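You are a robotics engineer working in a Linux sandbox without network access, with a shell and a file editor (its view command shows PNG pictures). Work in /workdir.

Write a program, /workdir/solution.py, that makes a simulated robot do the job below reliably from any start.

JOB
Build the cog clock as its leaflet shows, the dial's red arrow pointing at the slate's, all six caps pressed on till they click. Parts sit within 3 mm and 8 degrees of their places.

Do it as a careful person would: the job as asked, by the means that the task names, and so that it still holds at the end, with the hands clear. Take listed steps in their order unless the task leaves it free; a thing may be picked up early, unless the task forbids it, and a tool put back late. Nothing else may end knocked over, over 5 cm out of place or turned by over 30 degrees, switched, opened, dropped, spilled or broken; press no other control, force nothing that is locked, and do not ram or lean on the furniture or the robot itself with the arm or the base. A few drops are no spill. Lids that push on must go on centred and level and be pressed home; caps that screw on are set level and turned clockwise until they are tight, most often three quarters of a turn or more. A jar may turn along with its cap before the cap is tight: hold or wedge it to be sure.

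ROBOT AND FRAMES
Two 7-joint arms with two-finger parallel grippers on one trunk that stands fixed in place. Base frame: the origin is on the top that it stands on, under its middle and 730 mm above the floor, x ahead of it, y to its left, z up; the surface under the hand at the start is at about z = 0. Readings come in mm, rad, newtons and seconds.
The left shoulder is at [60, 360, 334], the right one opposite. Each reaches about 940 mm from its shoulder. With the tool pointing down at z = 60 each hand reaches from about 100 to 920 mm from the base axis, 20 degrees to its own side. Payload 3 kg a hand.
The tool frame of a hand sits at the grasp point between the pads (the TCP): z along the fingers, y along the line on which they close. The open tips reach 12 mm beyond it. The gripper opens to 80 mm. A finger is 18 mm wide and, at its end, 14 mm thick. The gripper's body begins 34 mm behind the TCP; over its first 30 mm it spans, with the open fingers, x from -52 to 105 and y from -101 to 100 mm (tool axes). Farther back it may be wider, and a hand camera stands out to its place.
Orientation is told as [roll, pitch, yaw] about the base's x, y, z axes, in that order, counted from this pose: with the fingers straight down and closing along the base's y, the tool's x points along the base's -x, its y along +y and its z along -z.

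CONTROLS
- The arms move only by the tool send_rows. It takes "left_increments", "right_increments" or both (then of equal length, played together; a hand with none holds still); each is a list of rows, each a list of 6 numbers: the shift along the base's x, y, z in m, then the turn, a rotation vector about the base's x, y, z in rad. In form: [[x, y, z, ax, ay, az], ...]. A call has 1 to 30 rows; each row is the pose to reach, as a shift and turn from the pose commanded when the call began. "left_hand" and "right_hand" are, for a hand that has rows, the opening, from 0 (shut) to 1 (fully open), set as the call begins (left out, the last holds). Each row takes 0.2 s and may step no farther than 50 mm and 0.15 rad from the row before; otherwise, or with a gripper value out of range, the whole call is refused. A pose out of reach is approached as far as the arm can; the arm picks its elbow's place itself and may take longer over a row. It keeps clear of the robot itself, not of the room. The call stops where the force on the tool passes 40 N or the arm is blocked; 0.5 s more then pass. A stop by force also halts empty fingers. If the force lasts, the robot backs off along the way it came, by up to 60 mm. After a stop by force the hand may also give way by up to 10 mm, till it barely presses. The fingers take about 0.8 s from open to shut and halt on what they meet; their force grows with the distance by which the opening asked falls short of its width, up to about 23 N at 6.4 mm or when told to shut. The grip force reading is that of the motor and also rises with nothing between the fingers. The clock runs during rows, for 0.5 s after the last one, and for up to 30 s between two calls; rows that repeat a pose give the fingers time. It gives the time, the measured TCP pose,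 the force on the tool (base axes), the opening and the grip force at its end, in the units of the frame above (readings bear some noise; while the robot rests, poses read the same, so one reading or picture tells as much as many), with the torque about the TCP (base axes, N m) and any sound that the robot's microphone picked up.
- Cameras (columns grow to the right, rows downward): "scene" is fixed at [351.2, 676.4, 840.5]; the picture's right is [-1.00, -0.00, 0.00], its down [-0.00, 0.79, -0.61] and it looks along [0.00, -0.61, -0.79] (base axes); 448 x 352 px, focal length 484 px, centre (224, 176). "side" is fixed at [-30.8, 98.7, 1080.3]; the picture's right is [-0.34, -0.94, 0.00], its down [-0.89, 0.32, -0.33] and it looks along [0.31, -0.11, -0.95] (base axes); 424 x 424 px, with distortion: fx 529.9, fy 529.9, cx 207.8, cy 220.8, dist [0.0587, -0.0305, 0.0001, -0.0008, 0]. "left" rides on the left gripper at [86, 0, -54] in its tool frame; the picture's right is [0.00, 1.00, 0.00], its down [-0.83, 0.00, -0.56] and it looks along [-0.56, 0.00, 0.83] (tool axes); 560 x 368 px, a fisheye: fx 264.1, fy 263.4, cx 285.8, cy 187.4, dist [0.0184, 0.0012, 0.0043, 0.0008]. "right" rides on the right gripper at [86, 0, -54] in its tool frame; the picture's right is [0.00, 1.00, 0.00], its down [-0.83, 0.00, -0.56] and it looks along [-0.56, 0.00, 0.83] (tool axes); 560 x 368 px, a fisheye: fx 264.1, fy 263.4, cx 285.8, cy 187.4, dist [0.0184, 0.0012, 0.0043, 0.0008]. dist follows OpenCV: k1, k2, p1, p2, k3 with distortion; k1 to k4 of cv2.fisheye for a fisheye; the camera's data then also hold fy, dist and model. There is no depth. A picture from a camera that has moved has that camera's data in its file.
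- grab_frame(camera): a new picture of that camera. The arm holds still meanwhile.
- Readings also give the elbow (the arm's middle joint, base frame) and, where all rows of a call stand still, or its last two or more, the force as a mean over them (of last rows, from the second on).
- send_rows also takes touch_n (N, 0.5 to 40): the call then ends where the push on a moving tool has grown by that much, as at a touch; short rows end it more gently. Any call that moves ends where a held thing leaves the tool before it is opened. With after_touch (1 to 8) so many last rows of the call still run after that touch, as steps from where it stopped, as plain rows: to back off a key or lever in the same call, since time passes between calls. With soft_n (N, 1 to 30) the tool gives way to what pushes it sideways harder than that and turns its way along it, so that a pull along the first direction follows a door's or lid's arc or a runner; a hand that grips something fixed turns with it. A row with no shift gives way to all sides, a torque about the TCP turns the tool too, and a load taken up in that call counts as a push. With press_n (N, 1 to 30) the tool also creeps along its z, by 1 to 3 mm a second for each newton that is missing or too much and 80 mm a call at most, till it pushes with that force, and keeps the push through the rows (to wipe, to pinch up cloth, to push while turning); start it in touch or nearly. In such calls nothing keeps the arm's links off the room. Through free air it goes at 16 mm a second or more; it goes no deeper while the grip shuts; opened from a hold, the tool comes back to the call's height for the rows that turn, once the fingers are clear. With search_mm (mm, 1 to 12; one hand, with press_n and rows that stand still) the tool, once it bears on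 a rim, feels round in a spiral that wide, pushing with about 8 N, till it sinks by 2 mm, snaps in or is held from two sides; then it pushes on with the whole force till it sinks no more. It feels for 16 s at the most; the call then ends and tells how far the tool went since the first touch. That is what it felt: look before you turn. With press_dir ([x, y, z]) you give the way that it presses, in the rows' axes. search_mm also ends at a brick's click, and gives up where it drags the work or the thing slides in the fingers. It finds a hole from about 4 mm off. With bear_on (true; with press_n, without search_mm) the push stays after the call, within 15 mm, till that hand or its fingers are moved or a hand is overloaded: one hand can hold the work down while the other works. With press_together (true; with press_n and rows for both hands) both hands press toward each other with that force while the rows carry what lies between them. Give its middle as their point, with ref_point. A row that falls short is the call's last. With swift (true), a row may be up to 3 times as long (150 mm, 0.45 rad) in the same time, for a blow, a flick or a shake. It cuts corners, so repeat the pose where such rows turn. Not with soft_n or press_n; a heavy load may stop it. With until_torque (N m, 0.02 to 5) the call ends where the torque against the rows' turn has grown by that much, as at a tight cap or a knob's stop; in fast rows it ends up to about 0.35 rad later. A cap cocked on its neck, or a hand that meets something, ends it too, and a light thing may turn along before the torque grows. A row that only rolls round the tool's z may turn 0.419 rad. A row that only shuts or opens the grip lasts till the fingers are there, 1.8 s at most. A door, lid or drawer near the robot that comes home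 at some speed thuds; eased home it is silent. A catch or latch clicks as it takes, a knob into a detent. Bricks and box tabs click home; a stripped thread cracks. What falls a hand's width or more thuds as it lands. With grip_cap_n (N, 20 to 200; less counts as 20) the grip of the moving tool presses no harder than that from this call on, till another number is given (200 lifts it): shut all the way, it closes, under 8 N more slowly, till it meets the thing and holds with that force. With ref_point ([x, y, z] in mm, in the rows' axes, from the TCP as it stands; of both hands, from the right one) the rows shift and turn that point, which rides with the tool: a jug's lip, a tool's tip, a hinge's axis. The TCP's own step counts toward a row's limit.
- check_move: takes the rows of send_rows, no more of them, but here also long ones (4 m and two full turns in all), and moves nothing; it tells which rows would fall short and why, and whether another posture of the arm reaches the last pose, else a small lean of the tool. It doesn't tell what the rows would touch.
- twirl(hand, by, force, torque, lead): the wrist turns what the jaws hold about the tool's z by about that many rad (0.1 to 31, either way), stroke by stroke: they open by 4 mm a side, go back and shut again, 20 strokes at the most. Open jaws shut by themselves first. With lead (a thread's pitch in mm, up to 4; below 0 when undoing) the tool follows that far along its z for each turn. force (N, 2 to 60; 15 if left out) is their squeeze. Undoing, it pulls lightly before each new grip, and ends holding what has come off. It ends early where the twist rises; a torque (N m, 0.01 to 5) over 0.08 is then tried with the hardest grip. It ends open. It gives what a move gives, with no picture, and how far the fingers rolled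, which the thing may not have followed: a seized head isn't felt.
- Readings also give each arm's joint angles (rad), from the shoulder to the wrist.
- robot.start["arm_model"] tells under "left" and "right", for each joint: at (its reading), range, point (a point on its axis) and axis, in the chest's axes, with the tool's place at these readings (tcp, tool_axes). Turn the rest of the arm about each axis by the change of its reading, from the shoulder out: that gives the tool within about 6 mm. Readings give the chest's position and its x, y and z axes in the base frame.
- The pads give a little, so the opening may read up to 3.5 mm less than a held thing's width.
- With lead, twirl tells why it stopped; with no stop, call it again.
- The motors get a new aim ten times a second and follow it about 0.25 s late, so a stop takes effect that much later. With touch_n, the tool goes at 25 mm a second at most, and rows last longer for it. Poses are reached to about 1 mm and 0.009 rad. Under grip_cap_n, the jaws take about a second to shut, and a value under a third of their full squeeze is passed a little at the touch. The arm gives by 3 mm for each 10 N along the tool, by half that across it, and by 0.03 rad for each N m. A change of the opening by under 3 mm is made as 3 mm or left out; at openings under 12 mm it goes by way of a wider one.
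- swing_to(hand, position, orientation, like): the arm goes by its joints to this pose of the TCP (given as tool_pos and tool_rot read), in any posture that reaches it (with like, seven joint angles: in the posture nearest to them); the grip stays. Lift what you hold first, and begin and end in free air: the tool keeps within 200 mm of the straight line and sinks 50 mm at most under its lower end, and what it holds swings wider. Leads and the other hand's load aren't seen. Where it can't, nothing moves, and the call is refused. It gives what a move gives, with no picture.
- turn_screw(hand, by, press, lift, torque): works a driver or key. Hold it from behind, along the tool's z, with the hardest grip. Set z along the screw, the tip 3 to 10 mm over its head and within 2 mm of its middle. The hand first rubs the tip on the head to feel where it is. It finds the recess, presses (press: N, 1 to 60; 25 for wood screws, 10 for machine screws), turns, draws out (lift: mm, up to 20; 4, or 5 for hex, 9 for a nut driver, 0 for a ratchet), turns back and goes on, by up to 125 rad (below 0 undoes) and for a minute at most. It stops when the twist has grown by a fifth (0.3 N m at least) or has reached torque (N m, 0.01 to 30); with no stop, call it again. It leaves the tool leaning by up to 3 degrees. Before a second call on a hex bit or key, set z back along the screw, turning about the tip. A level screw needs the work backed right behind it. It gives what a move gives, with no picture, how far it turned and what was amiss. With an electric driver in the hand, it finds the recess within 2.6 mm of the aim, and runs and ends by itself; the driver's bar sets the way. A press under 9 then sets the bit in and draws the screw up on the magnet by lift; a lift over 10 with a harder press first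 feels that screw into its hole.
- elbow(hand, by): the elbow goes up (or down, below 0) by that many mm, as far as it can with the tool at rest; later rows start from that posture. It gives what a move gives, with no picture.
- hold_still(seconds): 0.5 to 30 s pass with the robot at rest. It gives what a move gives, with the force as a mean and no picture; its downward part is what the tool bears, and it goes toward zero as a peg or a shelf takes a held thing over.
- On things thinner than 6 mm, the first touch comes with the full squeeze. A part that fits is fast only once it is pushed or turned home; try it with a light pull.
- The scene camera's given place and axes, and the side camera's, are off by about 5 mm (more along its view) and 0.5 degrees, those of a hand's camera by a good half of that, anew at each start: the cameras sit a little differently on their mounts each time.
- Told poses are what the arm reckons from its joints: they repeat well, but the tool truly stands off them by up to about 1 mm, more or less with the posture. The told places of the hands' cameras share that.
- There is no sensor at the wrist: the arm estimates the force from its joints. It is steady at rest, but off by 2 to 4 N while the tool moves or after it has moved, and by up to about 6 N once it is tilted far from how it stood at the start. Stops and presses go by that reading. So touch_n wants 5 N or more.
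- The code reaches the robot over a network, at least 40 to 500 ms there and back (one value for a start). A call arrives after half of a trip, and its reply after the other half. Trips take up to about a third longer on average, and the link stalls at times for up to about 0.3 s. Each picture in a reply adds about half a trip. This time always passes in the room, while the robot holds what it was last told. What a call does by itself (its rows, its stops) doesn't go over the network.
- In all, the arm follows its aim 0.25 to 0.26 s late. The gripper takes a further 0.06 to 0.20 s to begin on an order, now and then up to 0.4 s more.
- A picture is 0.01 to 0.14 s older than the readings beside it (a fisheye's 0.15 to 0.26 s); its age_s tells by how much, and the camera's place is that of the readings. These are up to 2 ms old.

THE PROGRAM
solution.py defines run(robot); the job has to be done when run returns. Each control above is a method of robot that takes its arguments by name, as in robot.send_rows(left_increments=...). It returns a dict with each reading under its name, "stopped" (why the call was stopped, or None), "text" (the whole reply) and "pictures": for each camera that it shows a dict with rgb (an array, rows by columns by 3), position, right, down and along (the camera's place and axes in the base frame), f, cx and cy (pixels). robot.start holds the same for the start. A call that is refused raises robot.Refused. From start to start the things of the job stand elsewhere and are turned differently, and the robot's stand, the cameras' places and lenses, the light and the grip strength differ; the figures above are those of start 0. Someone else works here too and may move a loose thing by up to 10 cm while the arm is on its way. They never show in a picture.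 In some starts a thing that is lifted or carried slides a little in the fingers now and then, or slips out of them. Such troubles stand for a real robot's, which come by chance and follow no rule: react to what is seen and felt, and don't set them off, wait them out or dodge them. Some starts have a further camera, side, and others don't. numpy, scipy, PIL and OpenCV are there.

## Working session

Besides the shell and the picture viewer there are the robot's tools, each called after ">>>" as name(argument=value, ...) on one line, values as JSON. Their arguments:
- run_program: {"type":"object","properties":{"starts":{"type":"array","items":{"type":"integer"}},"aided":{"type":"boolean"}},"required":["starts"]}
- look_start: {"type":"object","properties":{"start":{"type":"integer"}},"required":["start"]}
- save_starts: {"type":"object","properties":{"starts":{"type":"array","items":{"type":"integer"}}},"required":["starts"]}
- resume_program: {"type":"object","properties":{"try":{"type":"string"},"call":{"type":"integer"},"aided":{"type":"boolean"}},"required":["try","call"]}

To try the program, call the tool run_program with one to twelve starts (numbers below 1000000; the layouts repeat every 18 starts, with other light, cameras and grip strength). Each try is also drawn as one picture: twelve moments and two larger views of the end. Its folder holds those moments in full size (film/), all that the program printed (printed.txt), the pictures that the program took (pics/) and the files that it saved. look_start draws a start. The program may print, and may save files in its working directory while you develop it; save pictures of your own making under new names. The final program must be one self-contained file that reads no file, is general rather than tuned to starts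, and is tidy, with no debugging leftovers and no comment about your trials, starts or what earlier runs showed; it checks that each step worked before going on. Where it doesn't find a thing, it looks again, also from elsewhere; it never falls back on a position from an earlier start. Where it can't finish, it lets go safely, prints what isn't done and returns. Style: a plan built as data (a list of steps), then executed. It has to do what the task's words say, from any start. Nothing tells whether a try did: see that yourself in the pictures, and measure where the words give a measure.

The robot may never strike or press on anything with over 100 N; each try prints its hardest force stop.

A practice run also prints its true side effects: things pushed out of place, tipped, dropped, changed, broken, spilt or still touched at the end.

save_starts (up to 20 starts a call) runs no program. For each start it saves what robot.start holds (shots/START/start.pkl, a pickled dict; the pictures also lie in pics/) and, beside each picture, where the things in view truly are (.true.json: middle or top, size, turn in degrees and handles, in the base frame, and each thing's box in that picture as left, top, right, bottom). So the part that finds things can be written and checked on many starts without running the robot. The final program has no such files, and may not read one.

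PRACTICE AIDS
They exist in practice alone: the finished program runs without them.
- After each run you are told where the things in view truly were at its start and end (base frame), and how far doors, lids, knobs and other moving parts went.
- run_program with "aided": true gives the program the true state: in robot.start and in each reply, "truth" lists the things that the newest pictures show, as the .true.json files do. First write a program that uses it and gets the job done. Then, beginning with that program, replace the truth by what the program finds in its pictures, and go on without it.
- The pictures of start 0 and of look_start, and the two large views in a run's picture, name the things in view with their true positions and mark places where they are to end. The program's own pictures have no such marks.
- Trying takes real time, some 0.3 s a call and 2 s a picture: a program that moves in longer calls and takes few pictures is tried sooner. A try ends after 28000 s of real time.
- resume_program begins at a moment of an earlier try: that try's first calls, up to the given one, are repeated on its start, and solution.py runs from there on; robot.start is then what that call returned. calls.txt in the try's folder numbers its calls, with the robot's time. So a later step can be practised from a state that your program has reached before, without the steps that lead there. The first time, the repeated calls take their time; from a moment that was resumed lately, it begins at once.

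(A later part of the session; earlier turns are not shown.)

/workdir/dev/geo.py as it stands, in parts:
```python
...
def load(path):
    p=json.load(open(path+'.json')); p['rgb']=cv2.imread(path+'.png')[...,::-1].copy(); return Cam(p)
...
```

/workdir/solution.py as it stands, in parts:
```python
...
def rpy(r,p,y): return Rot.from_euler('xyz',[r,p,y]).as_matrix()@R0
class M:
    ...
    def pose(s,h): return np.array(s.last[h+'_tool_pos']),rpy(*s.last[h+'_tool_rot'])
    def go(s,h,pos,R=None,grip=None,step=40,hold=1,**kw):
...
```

```bash
cd /workdir && cat dev/src/50_scene.py dev/data.py dev/draw.py dev/t_survey.py dev/build.py
```

```text
# ---------------------------------------------------------------- finding things

LEAFLET_LEAN, LEAFLET_TOP = 63.0, 270.0
ROBOT_BLOCKERS = [(Solid.box(low, high), Pose()) for low, high in [
    ([-52, -52, 0], [52, 52, 60]), ([-130, -34, 60], [78, 34, 145]), ([-28, -28, 60], [28, 28, 600])]]
for _sign in (1, -1):
    ROBOT_BLOCKERS += [(Shape().prism(outline, 0, top).solids[0], Pose([60, 360 * _sign, 0])) for outline, top in [
        (circle(70, 12), 420), ([(-160, -62), (5, -94), (25, -60), (25, 60), (5, 94), (-160, 62)], 22),
        ([(-150, -58), (0, -70), (0, 70), (-150, 58)], 120)]]


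class Grid:
    """A level raster of cells about a pose."""

    def __init__(self, frame, low, high, cell):
        self.frame, self.cell = frame, cell
        self.xs, self.ys = (np.arange(a, b, cell) for a, b in zip(low, high))
        self.points = frame @ np.dstack([*np.meshgrid(self.xs, self.ys, indexing="ij"), np.zeros((len(self.xs), len(self.ys)))])

    def at_height(self, z):
        return self.points * [1, 1, 0] + np.multiply.outer(z, Z)

    def near(self, point, radius):
        return np.linalg.norm((self.points - point)[..., :2], axis=-1) < radius


def mosaic(views, points, measure):
    """Blends pictures of values, measure(view) = (values, weights), over points; the sharpest view counts most."""
    total, weights = 0, 0
    for view in views:
        values, weight = measure(view)
        pixels, offset = view.project(points), view.pose.pos - points
        sharpness = 2e4 * offset[..., 2] / np.linalg.norm(offset, axis=-1) ** 3
        weight = sample(np.float32(weight), pixels) ** 4 * view.in_frame(pixels) * np.maximum(sharpness, 0) ** 4
        total = total + np.atleast_3d(sample(np.float32(values), pixels)) * weight[..., None]
        weights = weights + weight
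    return total / (weights[..., None] + 1e-30), weights > 1e-9


def blur_where(values, mask, sigma):
    """The local mean of the values that lie in the mask."""
    small = lambda image: cv2.GaussianBlur(cv2.resize(np.float32(image), None, fx=0.25, fy=0.25, interpolation=cv2.INTER_AREA), (0, 0), sigma / 4)
    mean = (small(values * mask[..., None]) + 1e-3 * values[mask].mean(axis=0)) / (small(mask)[..., None] + 1e-3)
    return cv2.resize(mean, mask.shape[::-1])


def largest(mask):
    _, labels, stats, _ = cv2.connectedComponentsWithStats(np.uint8(mask))
    return labels == 1 + stats[1:, cv2.CC_STAT_AREA].argmax() if len(stats) > 1 else mask


def rectangle_distance(pose, half, points):
    """How far points lie outside a level rectangle; below 0 inside it."""
    beyond = np.abs((pose.inv @ points)[..., :2]) - half
    return np.linalg.norm(np.maximum(beyond, 0), axis=-1) + np.minimum(beyond.max(axis=-1), 0)


@dataclass(eq=False)
class Part:
    kind: Kind
    pose: Pose

    @property
    def middle(self):
        return self.pose @ self.kind.middle

    @property
    def hull(self):
        return self.pose @ self.kind.hull


class Scene:
    """What is known of the board, the slate, the surroundings and the parts."""

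    def __init__(self, views):
        self.loose, self.built, self.slate = [], [], None
        self.find_board(views)
        self.find_surroundings(views)

    def find_board(self, views):
        grid = Grid(Pose(), (-100, -800), (800, 800), 2.5)
        share, _ = mosaic(views, grid.at_height(BOARD_TOP), lambda v: (np.linalg.norm(v.tint, axis=2) < 0.09, v.unhidden()))
        mask = largest(cv2.morphologyEx(np.uint8(share[..., 0] > 0.5), cv2.MORPH_OPEN, np.ones((7, 7))))
        if mask.sum() * grid.cell ** 2 < 5e4:
            raise Trouble("the board is not in sight")
        centre, size, degrees = cv2.minAreaRect(np.float32(grid.points[mask][:, :2]))
        self.board, self.board_half = Pose([*centre, BOARD_TOP], turn(Z, wrap(degrees, 90))), np.sort(size) / 2
        for axis, sign in [(0, -1), (0, 1), (1, -1), (1, 1)] * 2:
            self.fit_board_side(views, axis, sign)
        beside = (self.board_distance(grid.points) > 15) & (self.board_distance(grid.points) < 70)
        tints, seen = mosaic(views, grid.at_height(0), lambda v: (np.dstack([v.tint, v.light]), v.unhidden()))
        self.table_tint = np.median(tints[beside & seen][:, :2], axis=0)
        self.table_light = np.median(tints[beside & seen][:, 2]) - np.median(tints[mask][:, 2])

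    def fit_board_side(self, views, axis, sign):
        out, side = sign * np.eye(3)[axis], Shape(6.0)
        middle, along = out * self.board_half[axis], np.eye(3)[1 - axis] * self.board_half[1 - axis]
        side.edge(middle - along, middle + along, Z, out, Shape.SMOOTH)
        freedom = np.c_[np.r_[self.board.rot @ out, 0, 0, 0], FREE[:, 5]][:, :2 - axis]
        moved = self.board.inv @ fit(side, self.board, views, (6, 4, 3), ROBOT_BLOCKERS, freedom=freedom)
        outward = (moved @ middle - middle) @ out
        self.board = self.board @ Pose(out * outward / 2, turn(Z, moved.yaw / 2))
        self.board_half[axis] += outward / 2

    def find_surroundings(self, views):
        """Measures how far the table reaches to each side, and where the leaflet stands behind the board."""
        grid = Grid(self.board, (-520, -760), (420, 760), 3.0)
        table = np.zeros(grid.points.shape[:2], bool)
        for view in views:
            green = (np.linalg.norm(view.tint - self.table_tint, axis=2) < 0.08) & view.unhidden()
            pixels = view.project(grid.at_height(0))
            table |= (sample(np.float32(green), pixels) > 0.9) & view.in_frame(pixels)
        table = cv2.morphologyEx(np.uint8(table), cv2.MORPH_OPEN, np.ones((3, 3))) > 0
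        across = grid.ys[table[np.abs(grid.xs) < self.board_half[0]].mean(axis=0) > 0.3]
        along = grid.xs[table[:, np.abs(grid.ys) < self.board_half[1]].mean(axis=1) > 0.15]
        self.table_low, self.table_high = np.array([along.min(), across.min()]), np.array([along.max(), across.max()])
        behind = grid.xs - self.board_half[0]
        covered = largest((table[(behind > 75) & (behind < 120)].mean(axis=0) < 0.2)[None] & (np.abs(grid.ys) < self.board_half[1] + 60))[0]
        feet = (table[:, covered] * np.where(behind < 75, grid.xs, 0)[:, None]).max(axis=0) + grid.cell
        slope, foot = siegelslopes(np.maximum(feet, self.board_half[0]), grid.ys[covered])
        self.leaflet = self.board @ Pose([foot, 0, -BOARD_TOP], turn(Z, -np.degrees(np.arctan(slope))))
        self.leaflet_span = grid.ys[covered].min(), grid.ys[covered].max()

    def board_distance(self, points):
        return rectangle_distance(self.board, self.board_half, points)

    def ground(self, points, margin=0.0):
        """The height of the table, board or slate under points."""
        height = np.where(self.board_distance(points) < margin, BOARD_TOP, 0.0)
        if self.slate is not None:
            height[rectangle_distance(self.slate, SLATE_HALF, points) < margin] = SLATE_TOP
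        return height

    def blockers(self, but=None):
        """What may hide the edges of a part."""
        found = [(Solid.box([*-self.board_half + 1, -BOARD_TOP], [*self.board_half - 1, -1]), self.board), *ROBOT_BLOCKERS]
        if self.slate is not None:
            found.append((Solid.box([*-SLATE_HALF + 3, -12], [*SLATE_HALF - 3, -1]), self.slate))
        return found + [(solid, part.pose) for part in self.built if part is not but for solid in part.kind.shape.solids]

    def find_slate(self, views):
        """Finds the slate anywhere on the board. Tells whether it was found."""
        grid = Grid(self.board, -self.board_half - 160, self.board_half + 160, 3.0)
        slaty = lambda v: ((v.tint[..., 1] > 0.05) & (v.tint[..., 0] < -0.1), v.unhidden())
        share, seen = mosaic(views, grid.at_height(SLATE_TOP), slaty)
        image = np.float32((2 * share[..., 0] - 1) * seen)
        patch, tries = Grid(Pose(), (-150, -150), (151, 151), grid.cell), []
        for degrees in range(0, 180, 3):
            distance = rectangle_distance(Pose(rot=turn(Z, degrees)), SLATE_HALF, patch.points)
            score = cv2.filter2D(image, -1, np.float32(-np.sign(distance) * (distance > -25) * (distance < 12)))
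            tries.append((score.max(), degrees, grid.at_height(SLATE_TOP).reshape(-1, 3)[score.argmax()]))
        _, degrees, centre = max(tries, key=lambda t: t[0])
        poses = [fit(SLATE, Pose(centre, self.board.rot @ turn(Z, degrees + half)), views, (8, 6, 4, 3, 2), freedom=FLAT) for half in (0, 180)]
        best = max(poses, key=lambda pose: agreement(SLATE, pose, views, slack=1.2)[0])
        found = agreement(SLATE, best, views, slack=1.2)[1] > 0.35
        if found:
            self.slate = best
        return found

    def standing_out(self, view):
        """For each pixel: its tint, its light against the board's, and how far it stands out from what lies under it."""
        top, bottom = (self.board_distance(view.on_level(view.pixels, z)) for z in (BOARD_TOP, 0))
        margin = 1.2 + 1.5 * np.linalg.norm(view.on_level(view.pixels, BOARD_TOP) - view.pose.pos, axis=-1) / view.focal[0]
        on_board, on_table = top < -margin, np.minimum(top, bottom) > margin
        colours = np.dstack([view.tint, view.light])
        rest = colours - on_table[..., None] * np.r_[self.table_tint, self.table_light]
        usable = view.unhidden() & (on_board | on_table)
        plain = usable & (np.linalg.norm(rest[..., :2], axis=2) < 0.08)
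        if plain.sum() < 100:
            return np.zeros((*plain.shape, 4)), plain & False
        local = blur_where(rest, plain, 12)
        rest, colours = rest - local, colours - local
        contrast = np.hypot(np.linalg.norm(rest[..., :2], axis=2) / 0.085, np.maximum(rest[..., 2] / 0.3, -rest[..., 2] / 0.8))
        return np.dstack([colours, np.minimum(contrast, 3)]), usable

    def resting_poses(self, kind, xy):
        """The ways in which a part may lie with its middle over a point."""
        yaws = lambda step, span=360: [turn(Z, a) for a in np.arange(0, span, step)]
        if kind.family == "spacer":
            rots = [np.eye(3)] + [yaw @ turn(X, lean) for yaw in yaws(30, 180) for lean in (90,)] + [yaw @ turn(X, 30) for yaw in yaws(90)]
        elif kind.family == "cap":
            rots = [np.eye(3), turn(X, 180)] + [yaw @ turn(X, 90) for yaw in yaws(30)]
        elif kind.family == "hand":
            rots = [yaw @ turn(X, dip) @ turn(Y, roll) for yaw in yaws(20) for dip, roll in [(0, 0), (0, 180), (-10, 90), (-10, 270), (-35, 0), (35, 0)]]
        else:
            prop = np.degrees(np.arctan2(9, kind.reach - 8))
            leans = [np.eye(3)] + [turn(yaw @ X, lean) for yaw in yaws(60) for lean in (16, 180 - prop)]
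            rots = [lean @ yaw for lean in leans for yaw in yaws(min(kind.period / 4, 90), kind.period)]
        poses = []
        for rot in rots:
            pose = Pose([*xy, 0] - rot @ kind.middle, rot)
            hull = pose @ kind.hull
            lift = self.ground(hull, -2.5) - hull[:, 2]
            poses.append(pose.shifted(Z * lift.max()))
        return poses

    def recognise(self, kinds, guesses, views, blockers):
        """Fits each kind at each of its guessed poses, weeding out bad fits on the way. Returns the best and its score."""
        tries = [(kind, pose) for kind in kinds for pose in guesses(kind)]
        scale = np.mean([view.scale(tries[0][1].pos) for view in views])
        for reaches, keep in [((4 + 3 * scale, 3 + 2 * scale), 12), ((5, 4, 3), 5), ((3, 2, 2, 2), 1)]:
            tries = [(kind, fit(kind.shape, pose, views, reaches, blockers, kind.colour)) for kind, pose in tries]
            scores = [agreement(kind.shape, pose, views, blockers, kind.colour, 0.3 * reaches[-1] + 0.2) for kind, pose in tries]
            order = sorted(range(len(tries)), key=lambda i: -scores[i][0])[:keep]
            tries, score = [tries[i] for i in order], scores[order[0]]
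        return Part(*tries[0]), score

    def best_views(self, views, point, count):
        seeing = [view for view in views if view.sees(point + np.c_[circle(8, 4), [0] * 4], ROBOT_BLOCKERS).all()]
        return sorted(seeing, key=lambda view: -view.scale(point))[:count]

    def spots(self, views, grid):
        """Places in the grid where something stands out, each with the kinds of part that it may be."""
        height = self.ground(grid.points) + 4
        values, seen = mosaic(views, grid.at_height(height), self.standing_out)
        local = (self.board.inv @ grid.points)[..., :2]
        paper = self.leaflet.inv @ grid.points
        seen &= np.all((local > self.table_low + 8) & (local < self.table_high - 8), axis=-1)
        seen &= ~((paper[..., 0] > -4) & (paper[..., 1] > self.leaflet_span[0] - 4) & (paper[..., 1] < self.leaflet_span[1] + 4))
        seen &= rectangle_distance(self.slate, SLATE_HALF, grid.points) > 5
        for solid, pose in ROBOT_BLOCKERS:
            seen &= solid.distance(pose.inv @ grid.at_height(10)) > 3
        tint, light, stands = values[..., :2], values[..., 2], seen & (values[..., 3] > 1)
        found = []
        for kind in sorted((kind for kind in KINDS.values() if kind.family in ("wheel", "dial")), key=lambda kind: -kind.reach):
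            radius, size = kind.hull[:, 0].max(), int(55 / grid.cell)
            r = grid.cell * np.hypot(*np.ogrid[-size:size + 1, -size:size + 1])
            ring, halo = (np.abs(r - radius + 5) < 2), (np.abs(r - radius - 5) < 2)
            match = cv2.filter2D(np.float32(stands * kind.colour.likeness(tint)), -1, np.float32(ring / ring.sum() - 0.7 * halo / halo.sum()))
            centre = grid.at_height(height).reshape(-1, 3)[match.argmax()]
            if match.max() > 0.3:
                found.append(([kind], centre))
                stands &= ~grid.near(centre, radius + 7)
        count, labels = cv2.connectedComponents(np.uint8(cv2.morphologyEx(np.uint8(stands), cv2.MORPH_CLOSE, np.ones((3, 3)))))
        for label in range(1, count):
            blob = labels == label
            if 45 < blob.sum() * grid.cell ** 2 < 1300:
                core = blob & (values[..., 3] >= np.median(values[..., 3][blob]))
                small = [kind for kind in KINDS.values() if kind.family not in ("wheel", "dial")]
                bright = np.median(light[core]) > -0.25
                likeness = [kind.colour.likeness(tint[core]).mean() * (kind.colour is not (BLACK if bright else PEARL)) for kind in small]
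                if max(likeness) > 0.2:
                    cells = grid.at_height(height)[blob]
                    found.append(([kind for kind, like in zip(small, likeness) if like > 0.7 * max(likeness)], cells.mean(axis=0)))
        return found


import glob,json,numpy as np,cv2
def survey_dir(s): return glob.glob(f'/workdir/runs/0[01][890]_start{s}')[0]
def pic(path):
    p=json.load(open(path+'.json')); p['rgb']=cv2.imread(path+'.png')[...,::-1].copy(); return p
def survey(s):
    return [(f.split('_')[-1][:-4],f[:-4]) for f in sorted(glob.glob(survey_dir(s)+'/pics/*.png')) if '/000_' not in f]
def truth(s):
    seen={}
    for f in sorted(glob.glob(f'/workdir/shots/{s}/pics/*.true.json')):
        for t in json.load(open(f))['things']: seen[(t['name'],tuple(t['centre']))]=t
    return [seen[k] for k in sorted(seen)]
import pickle,os
def mounts(s):
    import lib
    f=f'/tmp/mount{s}.pkl'
    if not os.path.exists(f):
        pickle.dump({h:lib.find_mount(pic([p for a,p in survey(s) if a==h][0]),80).pos for h in('left','right')},open(f,'wb'))
    return {h:lib.Pose(p,lib.CAMERA_MOUNT.rot) for h,p in pickle.load(open(f,'rb')).items()}
def views(s):
    import lib
    m=mounts(s); out=[]
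    for h,f in survey(s):
        p=pic(f); v=lib.View(p,80,m[h]); v.rgb=p['rgb']; v.side=h; out.append(v)
    return out
def balanced(s):
    import lib
    V=views(s)
    for h in('left','right'):
        t=lib.commonest_tint(np.vstack([v.board_tint() for v in V if v.side==h]))
        for v in V:
            if v.side==h: v.tint=v.tint-t
    return V
import numpy as np, cv2
import lib
def overlay(view,rgb,items,centre,half,zoom=None,blockers=(),size=280,text=None,gamma=0.7):
    """items: [(shape,pose,colour)], crop about world point centre with half-width in mm"""
    c=view.project(centre); h=max(12,half*view.focal[0]/np.linalg.norm(centre-view.pose.pos)); z=size/(2*h)
    M=np.array([[-z,0,size/2+c[0]*z],[0,-z,size/2+c[1]*z]])
    im=cv2.warpAffine((255*(rgb/255.)**gamma).astype(np.uint8),M,(size,size),flags=cv2.INTER_CUBIC)
    for shape,pose,col in items:
        t=lib.Trace(shape,pose,view,blockers,1)
        if t.count:
            for p in view.project(t.points)@M[:,:2].T+M[:,2]: cv2.circle(im,(int(p[0]*16),int(p[1]*16)),14,col,-1,cv2.LINE_AA,4)
    if text:
        for i,l in enumerate(text.split('\n')): cv2.putText(im,l,(2,12+13*i),0,0.42,(255,255,0),1,cv2.LINE_AA)
    return im
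def grid(ims,path,cols=6):
    ims=list(ims)
    while len(ims)%cols: ims.append(np.zeros_like(ims[0]))
    cv2.imwrite(path,np.vstack([np.hstack(ims[i:i+cols]) for i in range(0,len(ims),cols)])[...,::-1])
import sys,os; os.environ['OMP_NUM_THREADS']=os.environ['OPENBLAS_NUM_THREADS']='1'; sys.path.insert(0,'/workdir/dev')
from lib import *; import lib,data,draw,pickle,time
cv2.setNumThreads(1)
np.set_printoptions(precision=1,suppress=True,linewidth=200)
def one(s):
    t0=time.time(); V=data.balanced(s); sc=Scene(V); ok=sc.find_slate(V); T=data.truth(s); out=[]; ims=[]
    grid=Grid(sc.board,sc.table_low,sc.table_high,1.5); spots=sc.spots(V,grid); t1=time.time(); parts=[]
    for kinds,c in spots:
        vs=sc.best_views(V,c,3)
        if not vs: out.append(f'  no view {c}'); continue
        part,score=sc.recognise(kinds,lambda k: sc.resting_poses(k,c[:2]),vs,sc.blockers())
        t=min(T,key=lambda t: np.linalg.norm(part.middle[:2]-t['centre'][:2])); e=part.middle-t['centre']
        parts.append((part.kind.name,part.pose,score))
        bad=''
        if np.linalg.norm(e[:2])>25: bad='EXTRA' if part.kind.name!='cap' or part.pose.tilt>20 or score[1]<0.5 else ''
        else:
            t['hit']=1
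            if part.kind.name not in t['name']: bad='KIND '+t['name']
            elif abs(e).max()>3 or abs(part.pose.tilt-t['tilt'])>12 or (part.kind.period and t['tilt']<30 and abs(wrap(part.pose.yaw-t['yaw'],part.kind.period))>6): bad=f"POSE e={e} tilt {t['tilt']} yaw {t['yaw']}"
        if bad:
            out.append(f'  {part.kind.name} {part.middle} tilt {part.pose.tilt:.0f} yaw {part.pose.yaw:.0f} sc {score[0]:.0f} {score[1]:.2f} {bad}')
            ims+=[draw.overlay(v,v.rgb,[(part.kind.shape,part.pose,(255,0,0))],c,part.kind.reach+12,size=200,text=f'{s} {part.kind.name}') for v in vs[:2]]
    miss=[(t['name'],t['centre']) for t in T if 'hit' not in t and 'slate' not in t['name']]
    pickle.dump((sc,parts),open(f'/tmp/scene{s}.pkl','wb'))
    return f"{s} leaflet {sc.leaflet.pos[0]-sc.board.pos[0]:.0f} {sc.leaflet.yaw:.1f} n={len(parts)} caps={sum(p[0]=='cap' for p in parts)} miss={miss} t={t1-t0:.1f} {time.time()-t1:.1f}\n"+''.join(o+'\n' for o in out),ims
if __name__=='__main__':
    from multiprocessing import Pool
    S=[int(a) for a in sys.argv[1:]] or range(18); ims=[]
    for text,i in Pool(2).imap(one,S): print(text,end=''); ims+=i
    if ims: draw.grid(ims[:56],'/workdir/view/a.png',8)
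import glob,sys
def build(extra=None,out='/workdir/solution.py',upto=99):
    src=''.join(open(f).read() for f in sorted(glob.glob('/workdir/dev/src/*.py')) if int(f.split('/')[-1][:2])<=upto)
    if extra: src+='\n\n'+open(extra).read()
    open(out,'w').write(src.rstrip()+'\n')
if __name__=='__main__':
    build(out='/workdir/dev/lib.py')
    if len(sys.argv)>1: build(None if sys.argv[1]=='final' else sys.argv[1])
```

View /workdir/start0/pics/000_scene.png

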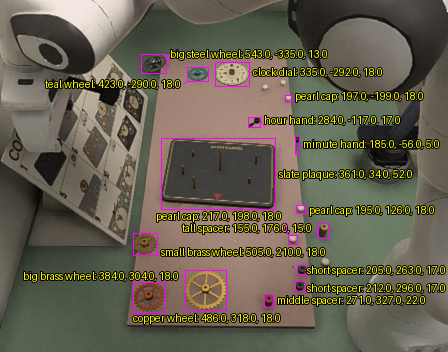

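```bash
cd /workdir && cat solution.py dev/mot.py dev/truth_tab.py dev/sheet.py; ls runs/006_start9/pics runs/007_start1/pics | head -80; cat runs/007_start1/printed.txt | head -30
```

```text
import numpy as np, pickle
from scipy.spatial.transform import Rotation as Rot
R0=np.diag([-1.,1.,-1.])
def rpy(r,p,y): return Rot.from_euler('xyz',[r,p,y]).as_matrix()@R0
class M:
    def __init__(s,robot): s.r=robot; s.last=robot.start
    def pose(s,h): return np.array(s.last[h+'_tool_pos']),rpy(*s.last[h+'_tool_rot'])
    def go(s,h,pos,R=None,grip=None,step=40,hold=1,**kw):
        p,Rc=s.pose(h); d=(np.array(pos,float)-p); w=np.zeros(3) if R is None else Rot.from_matrix(R@Rc.T).as_rotvec()
        n=int(max(1,np.ceil(np.linalg.norm(d)/step),np.ceil(np.linalg.norm(w)/0.14)))
        rows=[list(map(float,list(d*(i+1)/n/1000)+list(w*(i+1)/n))) for i in range(n)]
        rows+= [rows[-1]]*min(hold,30-n)
        a={h+'_increments':rows}
        if grip is not None: a[h+'_hand']=grip
        s.last=s.r.send_rows(**a,**kw)
        p2,R2=s.pose(h)
        if 0: print(h,'go',np.round(pos,1),'->',p2,'rot',s.last[h+'_tool_rot'],'F',s.last[h+'_contact_force'],'w',s.last[h+'_gripper_width'],s.last[h+'_grasp_force'],'stop',s.last['stopped'],'t',s.last['time'],list(s.last.get('pictures',{})))
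        return s.last
    def pic(s,c):
        o=s.r.grab_frame(camera=c); return o
def run(robot):
    m=M(robot)
    def look(h,cam,yaw,pitch):
        R=rpy(0,pitch,yaw); o=m.go(h,np.array(cam)-R@[86,0,-54],R,hold=1); m.pic(h)
    m.go('left',np.array(robot.start['left_tool_pos'])*[0,1,0]+[450,0,330])
    m.go('right',[450,-400,330])
    look('left',[420,280,330],0,0.594)
    look('left',[420,20,300],0,0.594)
    look('left',[330,60,260],-0.8,0.45)
    look('left',[190,150,330],-1.57,0.594)
    m.go('left',[400,250,300],rpy(0,0.3,-0.5))
    m.go('left',[400,420,330],rpy(0,0,0))
    look('right',[420,-330,330],0,0.594)
    look('right',[420,-90,300],0,0.594)
    look('right',[330,-100,260],0.8,0.45)
    look('right',[190,-190,330],1.57,0.594)
    look('right',[220,100,300],1.57,0.45)
import numpy as np, pickle
from scipy.spatial.transform import Rotation as Rot
R0=np.diag([-1.,1.,-1.])
def rpy(r,p,y): return Rot.from_euler('xyz',[r,p,y]).as_matrix()@R0
class M:
    def __init__(s,robot): s.r=robot; s.last=robot.start
    def pose(s,h): return np.array(s.last[h+'_tool_pos']),rpy(*s.last[h+'_tool_rot'])
    def go(s,h,pos,R=None,grip=None,step=40,hold=1,**kw):
        p,Rc=s.pose(h); d=(np.array(pos,float)-p); w=np.zeros(3) if R is None else Rot.from_matrix(R@Rc.T).as_rotvec()
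        n=int(max(1,np.ceil(np.linalg.norm(d)/step),np.ceil(np.linalg.norm(w)/0.14)))
        rows=[list(map(float,list(d*(i+1)/n/1000)+list(w*(i+1)/n))) for i in range(n)]
        rows+= [rows[-1]]*min(hold,30-n)
        a={h+'_increments':rows}
        if grip is not None: a[h+'_hand']=grip
        s.last=s.r.send_rows(**a,**kw)
        p2,R2=s.pose(h)
        print(h,'go',np.round(pos,1),'->',p2,'rot',s.last[h+'_tool_rot'],'F',s.last[h+'_contact_force'],'w',s.last[h+'_gripper_width'],s.last[h+'_grasp_force'],'stop',s.last['stopped'],'t',s.last['time'],list(s.last.get('pictures',{})))
        return s.last
    def pic(s,c):
        o=s.r.grab_frame(camera=c); return o
import json,glob,sys
for s in range(18):
    seen={}
    for f in sorted(glob.glob(f'shots/{s}/pics/*.true.json')):
        for t in json.load(open(f))['things']:
            seen[(t['name'],tuple(t['centre']))]=t
    print('START',s,len(seen))
    for k in sorted(seen):
        t=seen[k]
        print('  %-18s'%t['name'],[int(v) for v in t['centre']],[int(v) for v in t['size']],'yaw',t['yaw'],'tilt',t['tilt'],t['foot_top_z'],{a:b for a,b in t.items() if a not in('name','centre','size','yaw','tilt','foot_top_z','box')} or '')
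import sys,glob
from PIL import Image, ImageDraw
def sheet(fs,out,cols=3,rot=True,scale=1):
    ims=[Image.open(f).convert('RGB') for f in fs]
    w,h=int(560*scale),int(368*scale)
    W=Image.new('RGB',(w*cols,h*((len(ims)+cols-1)//cols)))
    for i,(f,im) in enumerate(zip(fs,ims)):
        if rot and ('left' in f or 'right' in f): im=im.rotate(180)
        im=im.resize((w,h),Image.LANCZOS); ImageDraw.Draw(im).text((4,4),f.split('/')[-1],fill=(255,255,0))
        W.paste(im,((i%cols)*w,(i//cols)*h))
    W.save(out)
if __name__=='__main__': sheet(sys.argv[2:],sys.argv[1])
runs/006_start9/pics:
000_left.json
000_left.png
000_right.json
000_right.png
000_scene.json
000_scene.png
000_side.json
000_side.png
003_left.json
003_left.png
006_left.json
006_left.png
009_left.json
009_left.png
012_left.json
012_left.png
015_left.json
015_left.png
018_left.json
018_left.png
024_right.json
024_right.png
026_right.json
026_right.png
030_right.json
030_right.png
032_right.json
032_right.png
038_right.json
038_right.png
040_right.json
040_right.png
045_right.json
045_right.png
048_right.json
048_right.png
052_right.json
052_right.png
054_right.json
054_right.png
057_right.json
057_right.png
059_right.json
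059_right.png
061_right.json
061_right.png
064_right.json
064_right.png
066_right.json
066_right.png
068_right.json
068_right.png

runs/007_start1/pics:
000_left.json
000_left.png
000_right.json
000_right.png
000_scene.json
000_scene.png
000_side.json
000_side.png
022_left.json
022_left.png
024_left.json
024_left.png
026_left.json
026_left.png
032_left.json
032_left.png
034_left.json
034_left.png
037_left.json
037_left.png
039_left.json
039_left.png
041_left.json
041_left.png
044_left.json
left go [330 203  80] -> [329.5 202.7  79.7] rot [0.0, 0.0, 0.0] F [0.1, -0.8, 0.3] w 40.0 0.0 stop None t 2.7 []
rel [0, 0, 0] {} -> [329.8, 202.6, 79.9] [0.0, 0.0, -0.002] F [0.1, -0.8, 0.2] w 40.0 0.1 None 3.9 []
rel [0, 0, 0] {} -> [329.8, 202.6, 79.9] [0.0, 0.0, -0.002] F [0.1, -0.8, 0.3] w 40.0 0.1 None 5.1 []
rel [0.3, 0, 0] {} -> [329.8, 202.6, 79.9] [0.0, 0.0, -0.002] F [0.1, -0.8, 0.3] w 40.0 0.0 None 6.3 []
rel [0.3, 0, 0] {} -> [330.7, 202.7, 80.0] [0.0, 0.0, 0.0] F [0.5, -1.6, -1.1] w 40.0 0.0 None 7.5 []
rel [0.3, 0, 0] {} -> [330.7, 202.6, 80.0] [0.0, 0.0, -0.002] F [0.4, -1.7, -1.1] w 40.0 0.1 None 8.7 []
rel [-0.3, 0, 0] {} -> [330.7, 202.6, 80.0] [0.0, 0.0, -0.002] F [0.4, -1.7, -1.2] w 40.0 0.1 None 9.9 []
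rel [-0.3, 0, 0] {} -> [330.7, 202.7, 80.0] [0.0, 0.0, -0.002] F [0.4, -1.6, -1.1] w 40.0 0.1 None 11.1 []
rel [-0.3, 0, 0] {} -> [330.0, 202.6, 79.8] [0.0, 0.0, -0.002] F [-0.7, -1.8, -0.1] w 40.0 0.1 None 12.3 []
rel [0, 0.3, 0] {} -> [330.0, 202.7, 79.7] [0.0, 0.0, -0.002] F [-0.7, -1.8, -0.1] w 40.0 0.2 None 13.5 []
rel [0, 0.3, 0] {} -> [329.7, 203.6, 79.8] [0.0, 0.0, 0.0] F [-0.1, -2.0, -0.5] w 40.0 0.1 None 14.7 []
rel [0, 0.3, 0] {} -> [329.7, 203.6, 79.8] [0.0, 0.0, -0.002] F [-0.1, -2.0, -0.4] w 40.0 0.0 None 16.0 []
rel [0, -0.3, 0] {} -> [329.7, 203.6, 79.8] [0.0, 0.0, -0.002] F [-0.1, -2.0, -0.5] w 40.0 0.0 None 17.2 []
rel [0, -0.3, 0] {} -> [329.9, 202.8, 79.9] [0.0, 0.0, -0.002] F [0.3, -1.8, 0.0] w 40.0 0.1 None 18.4 []
rel [0, -0.3, 0] {} -> [329.9, 202.8, 79.9] [0.0, 0.0, -0.002] F [0.3, -1.8, -0.1] w 40.0 0.0 None 19.6 []
left go [330.  203.   28.5] -> [330.5 203.2  28.4] rot [0.0, 0.0, -0.002] F [1.1, -1.3, 2.0] w 40.0 0.0 stop None t 21.0 []
left go [330.  203.   28.5] -> [329.7 203.   28.2] rot [0.0, 0.0, -0.002] F [0.8, -1.2, 1.7] w 40.0 0.0 stop None t 22.2 []
rel [0, 0, 0] {'left_hand': 0} -> [329.7, 203.0, 28.2] [0.0, 0.0, -0.002] F [0.7, -1.0, 1.8] w 15.1 30.8 None 25.1 []
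left go [330 203 110] -> [329.2 202.5 110.6] rot [0.0, 0.0, 0.0] F [0.1, -0.1, 0.5] w 15.1 30.5 stop None t 27.1 []
left go [341.  76. 110.] -> [341.3  76.4 109.8] rot [0.002, -0.002, -1.293] F [0.5, 0.6, 0.1] w 15.1 30.9 stop None t 30.6 []
left go [341.  76.  72.] -> [341.4  75.9  71.9] rot [-0.007, 0.0, -1.302] F [1.0, -1.2, 0.4] w 15.1 31.0 stop None t 31.9 []
left go [341.  76.  72.] -> [341.3  76.   71.9] rot [0.002, -0.002, -1.301] F [0.6, -1.6, 0.6] w 15.1 30.8 stop None t 33.1 []
rel [0, 0, -16] {'touch_n': 5} -> [341.4, 76.4, 56.4] [0.002, 0.0, -1.302] F [1.4, 0.2, 0.3] w 15.1 30.7 None 35.8 []
rel [0, 0, 0] {'press_n': 8, 'search_mm': 4} -> [340.5, 77.1, 40.1] [0.005, -0.007, -1.309] F [-0.4, -0.3, -0.7] w 15.1 31.3 stopped in row 2 (left hand): it sank and bears again, or is held from two sides; the commanded pose is now the measured one 42.1 ['the left tool went since the first touch: [-0.6, 1.3, -0.2]', 'stopped in row 2 (left hand): it sank and bears again, or is held from two sides; the commanded pose is now the measured one']
rel [0, 0, -25] {'touch_n': 6} -> [340.5, 77.1, 39.9] [0.003, -0.009, -1.311] F [-1.0, -1.3, -0.4] w 15.1 30.8 stopped in row 2 (left hand): the force on the tool changed by as much as was asked; the commanded pose now lies on the row's line, as far along as the tool got 43.7 ["stopped in row 2 (left hand): the force on the tool changed by as much as was asked; the commanded pose now lies on the row's line, as far along as the tool got"]
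rel [0, 0, 0] {'left_hand': 0.35} -> [340.5, 77.1, 39.9] [0.005, -0.009, -1.311] F [-0.9, -1.3, -0.2] w 28.1 0.0 None 46.3 []
left go [341.  76. 110.] -> [340.9  76.4 109.9] rot [0.005, -0.009, -1.311] F [0.6, -0.5, -0.8] w 28.1 0.0 stop None t 48.2 []
left go [237 165 110] -> [237.  164.6 110.5] rot [-0.004, 0.002, -1.0] F [0.7, -1.3, -0.4] w 28.1 0.1 stop None t 51.3 []
left go [237 165  27] -> [237.  164.5  26.4] rot [0.003, 0.002, -1.0] F [-0.9, -1.0, 2.2] w 28.1 0.1 stop None t 52.9 []
left go [237 165  27] -> [237.1 165.3  27.2] rot [0.003, 0.002, -1.0] F [-0.6, -0.5, 1.6] w 28.1 0.0 stop None t 54.1 []
```

View /workdir/view/a.png

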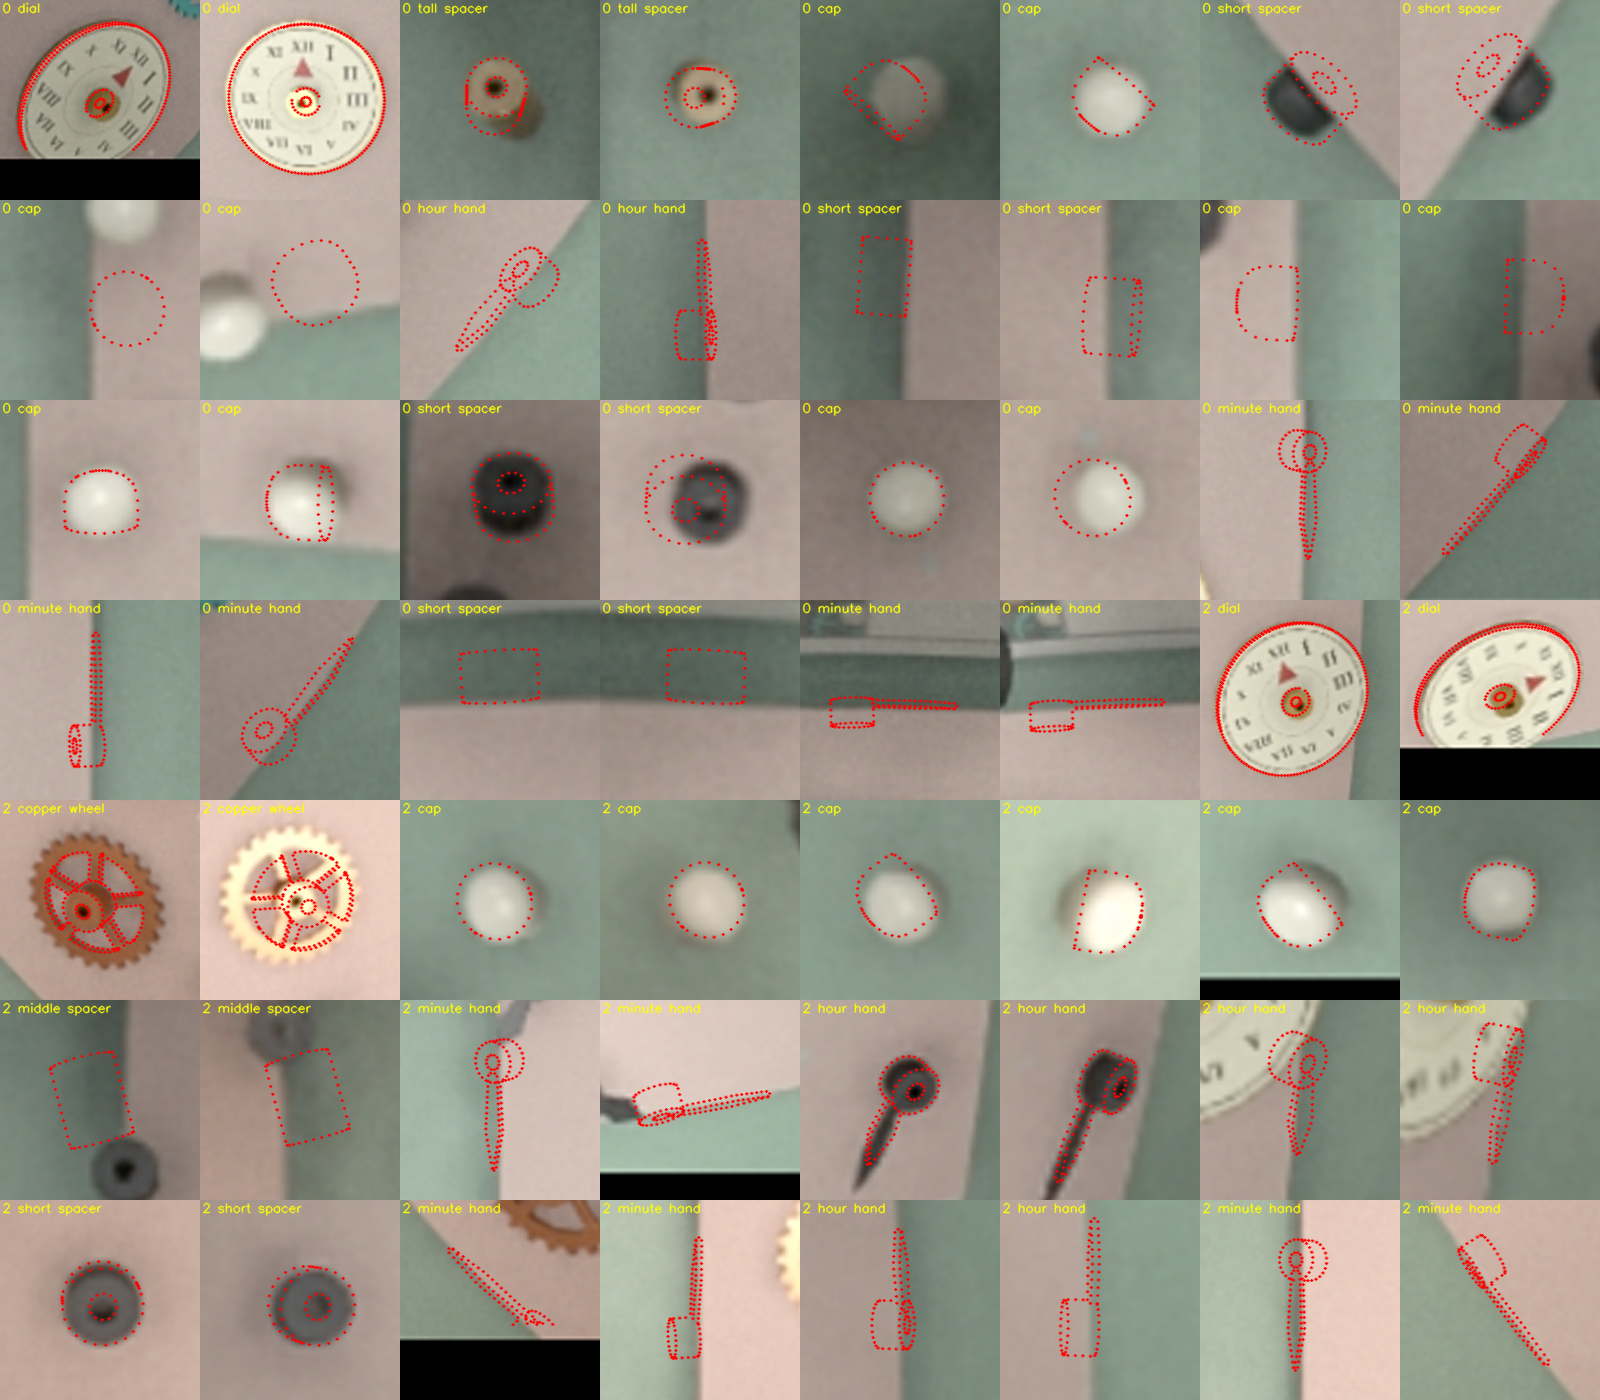

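```bash
cd /workdir && cat > dev/scan1.py <<'EOF'
def run(robot):
    import pickle, time
    m=M(robot)
    m.go('left',[400,420,330]); m.go('right',[400,-420,330])
    out=[]
    T={'left':[(61,244),(-29,111),(79,59),(-24,205),(166,447),(177,349)],'right':[(152,-307),(146,-427),(61,244),(79,59),(-29,111),(33,-218)]}
    for h,s in (('left',1),('right',-1)):
        m.go(h,[380,150*s,220])
        p,Rc=m.pose(h)
        for xy in T[h]:
            t0=time.time()
            for tilt,n in ((0,1),(25,8),(45,8)):
                for az in np.arange(n)*360/n:
                    for yaw in (0,90,180,270):
                        a=np.radians(az)
                        L=Rot.from_rotvec(np.radians(tilt)*np.array([-np.sin(a),np.cos(a),0])).as_matrix()
                        R=L@rpy(0,0,a+np.radians(yaw))
                        tgt=np.array([*xy,14.0])
                        rows=[list(map(float,list((q-p)/1000)+list(Rot.from_matrix(R@Rc.T).as_rotvec()))) for q in (tgt+[0,0,60],tgt)]
                        try: t=robot.check_move(**{h+'_increments':rows})['text']
                        except Exception as e: t='EXC '+str(e)
                        out.append((h,xy,tilt,az,yaw,t))
            print(h,xy,time.time()-t0)
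        m.go(h,[400,420*s,330])
    pickle.dump(out,open('scan.pkl','wb'))
EOF
python - <<'EOF'
s=open('/workdir/solution.py').read()
open('/workdir/dev/survey_old.py','w').write(s)
open('/workdir/dev/mot0.py','w').write(s[:s.index('def run(')])
EOF
cat dev/mot0.py dev/scan1.py > solution.py
```

```text
(no output)
```

>>> run_program(starts=[1])

```text
start 1: the program ran to its end; ended at 268 s after 822 calls; force stops 0; side effects: none; picture: runs/011_start1/film.png
truly, at the start (base frame, mm): slate plaque middle [365.0, 0.0, 52.0], turned -90.0 degrees; big brass wheel middle [472.0, 306.0, 18.0], turned 164.0 degrees; copper wheel middle [460.0, 200.0, 18.0], turned -90.0 degrees; short spacer middle [135.0, 211.0, 5.0], turned -165.0 degrees; big steel wheel middle [489.0, -315.0, 18.0], turned -92.0 degrees; teal wheel middle [476.0, -168.0, 18.0], turned 128.0 degrees; short spacer middle [218.0, 118.0, 17.0], turned 50.0 degrees; small brass wheel middle [330.0, 203.0, 18.0], turned -180.0 degrees; middle spacer middle [227.0, 327.0, 22.0], turned -142.0 degrees; tall spacer middle [154.0, 118.0, 15.0], turned 146.0 degrees; clock dial middle [335.0, -292.0, 18.0], turned -90.0 degrees; hour hand middle [147.0, -41.0, 5.0], turned -101.0 degrees; minute hand middle [140.0, 61.0, 5.0], turned -33.0 degrees; pearl cap middle [237.0, 165.0, 18.0], turned -90.0 degrees; pearl cap middle [143.0, -162.0, 6.0], turned 113.0 degrees; pearl cap middle [65.0, 158.0, 6.0], turned 98.0 degrees
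truly, at the end (base frame, mm): slate plaque middle [365.0, 0.0, 52.0], turned -90.0 degrees; big brass wheel middle [472.0, 306.0, 18.0], turned 164.0 degrees; copper wheel middle [460.0, 200.0, 18.0], turned -90.0 degrees; short spacer middle [135.0, 211.0, 5.0], turned -165.0 degrees; big steel wheel middle [489.0, -315.0, 18.0], turned -92.0 degrees; teal wheel middle [476.0, -168.0, 18.0], turned 128.0 degrees; short spacer middle [218.0, 118.0, 17.0], turned 50.0 degrees; small brass wheel middle [330.0, 203.0, 18.0], turned -180.0 degrees; middle spacer middle [227.0, 327.0, 22.0], turned -142.0 degrees; tall spacer middle [154.0, 118.0, 15.0], turned 146.0 degrees; clock dial middle [335.0, -292.0, 18.0], turned -90.0 degrees; hour hand middle [147.0, -41.0, 5.0], turned -101.0 degrees; minute hand middle [140.0, 61.0, 5.0], turned -33.0 degrees; pearl cap middle [237.0, 165.0, 18.0], turned -90.0 degrees; pearl cap middle [143.0, -162.0, 6.0], turned 113.0 degrees; pearl cap middle [65.0, 158.0, 6.0], turned 98.0 degrees
left (61, 244) 21.32585382461548
left (-29, 111) 22.32952618598938
left (79, 59) 20.731330633163452
left (-24, 205) 18.98401713371277
left (166, 447) 20.0328049659729
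left (177, 349) 20.376059770584106
right (152, -307) 19.633852243423462
right (146, -427) 18.77078604698181
right (61, 244) 24.0051429271698
right (79, 59) 19.986830472946167
right (-29, 111) 21.897948026657104
right (33, -218) 18.596984386444092
```

```bash
cd /workdir && python - <<'EOF'
import pickle,re,collections
o=pickle.load(open('runs/011_start1/scan.pkl','rb'))
c=collections.Counter(re.sub(r'-?\d+(\.\d+)?','#',t[-1]) for t in o)
for k,n in c.most_common(14): print(n,k)
def cl(t):
    if 'every row' in t: return 'O'
    if 'no clear posture' in t: return '.' if 'lean' not in t else 'l'
    return 's'
import itertools
for key,g in itertools.groupby(o,lambda t:t[:2]):
    g=list(g); s=''.join(cl(t[-1]) for t in g)
    print('%-5s %-12s'%key,s[:4],'|',' '.join(s[i:i+4] for i in range(4,36,4)),'|',' '.join(s[i:i+4] for i in range(36,68,4)))
EOF
```

```text
100 right hand would fall short: row #, # (row #: the arm would meet the robot's body; short by # mm and # rad; no clear posture reaches the last pose from here)
88 left hand would fall short: row #, # (row #: joint # at its end (# is at the shoulder); short by # mm and # rad; no clear posture reaches the last pose from here)
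83 right hand would fall short: row #, # (row #: joint # at its end (# is at the shoulder); short by # mm and # rad; no clear posture reaches the last pose from here)
76 left hand would fall short: row #, # (row #: joint #, # at its end (# is at the shoulder); short by # mm and # rad; no clear posture reaches the last pose from here)
56 left hand would fall short: row #, # (row #: the arm would meet the robot's body; short by # mm and # rad; no clear posture reaches the last pose from here)
55 right hand would fall short: row #, # (row #: the arm would meet the robot's body; short by # mm and # rad; no clear posture reaches the last pose from here; it does with the tool turned by [#, #, #] rad about the base axes)
52 right hand would fall short: row #, # (row #: joint #, # at its end (# is at the shoulder); short by # mm and # rad; no clear posture reaches the last pose from here)
48 left hand would fall short: row #, # (row #: the arm would meet the robot's body; short by # mm and # rad; no clear posture reaches the last pose from here; it does with the tool turned by [#, #, #] rad about the base axes)
46 every row is in reach
30 left hand would fall short: row #, # (row #: joint # at its end (# is at the shoulder); short by # mm and # rad; another posture of the arm reaches the last pose)
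26 left hand would fall short: row #, # (row #: joint # at its end (# is at the shoulder); short by # mm and # rad; no clear posture reaches the last pose from here; it does with the tool turned by [#, #, #] rad about the base axes)
23 right hand would fall short: row #, # (row #: the arm would meet the other arm; short by # mm and # rad; no clear posture reaches the last pose from here)
22 left hand would fall short: row #, # (row #: joint #, # at its end (# is at the shoulder); short by # mm and # rad; no clear posture reaches the last pose from here; it does with the tool turned by [#, #, #] rad about the base axes)
22 right hand would fall short: row #, # (row #: the arm would meet the robot's body; short by # mm and # rad; another posture of the arm reaches the last pose)
left  (61, 244)    .... | .... .... .... .... .... .... .... .... | .... .... .... .... .... .... ..s. ....
left  (-29, 111)   ...s | ...s ssss ssss ssss .s.s .... .... .... | ...O sss. .... ssss .O.s .... .... ....
left  (79, 59)     O.O. | OOOO O.O. sssO .O.. .... .... .... ...O | OOOO O.s. .... .... .... .... .... ...O
left  (-24, 205)   .s.. | .s.. .... .... .... ...s s.s. ..s. .s.. | .s.. .... .... .... ...s sOss .... .O.s
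left  (166, 447)   .... | ..s. ..s. .... .... .... .... .... .... | sOss O.s. ssss .... .... .... .... ....
left  (177, 349)   .... | .... .... .... .... .... .... .... .... | ..O. .... .... .... .... .... .... ....
right (152, -307)  .... | .... .... .... .... .... .... .... .... | .... .... .... .... .... .... .... ....
right (146, -427)  .... | .... .... .... .... .... .... .... .... | .... .... .... .... .... .... .... ..s.
right (61, 244)    .... | .... .... .... .... .... .... .... .... | .... .... .... .... .... .... ..O. ....
right (79, 59)     O.O. | OOOO O.s. sOsO .... .... .... .... ...s | OOOO O.s. ssss .... .... .... .... ...O
right (-29, 111)   .... | .... ssss ssss ssss ...s .... .... .... | ...O OOss .... ssss .s.s .... .... ....
right (33, -218)   .... | .... .... .... .... .... .... .... .... | .... .O.O O.s. .... .... .... .... ....
```

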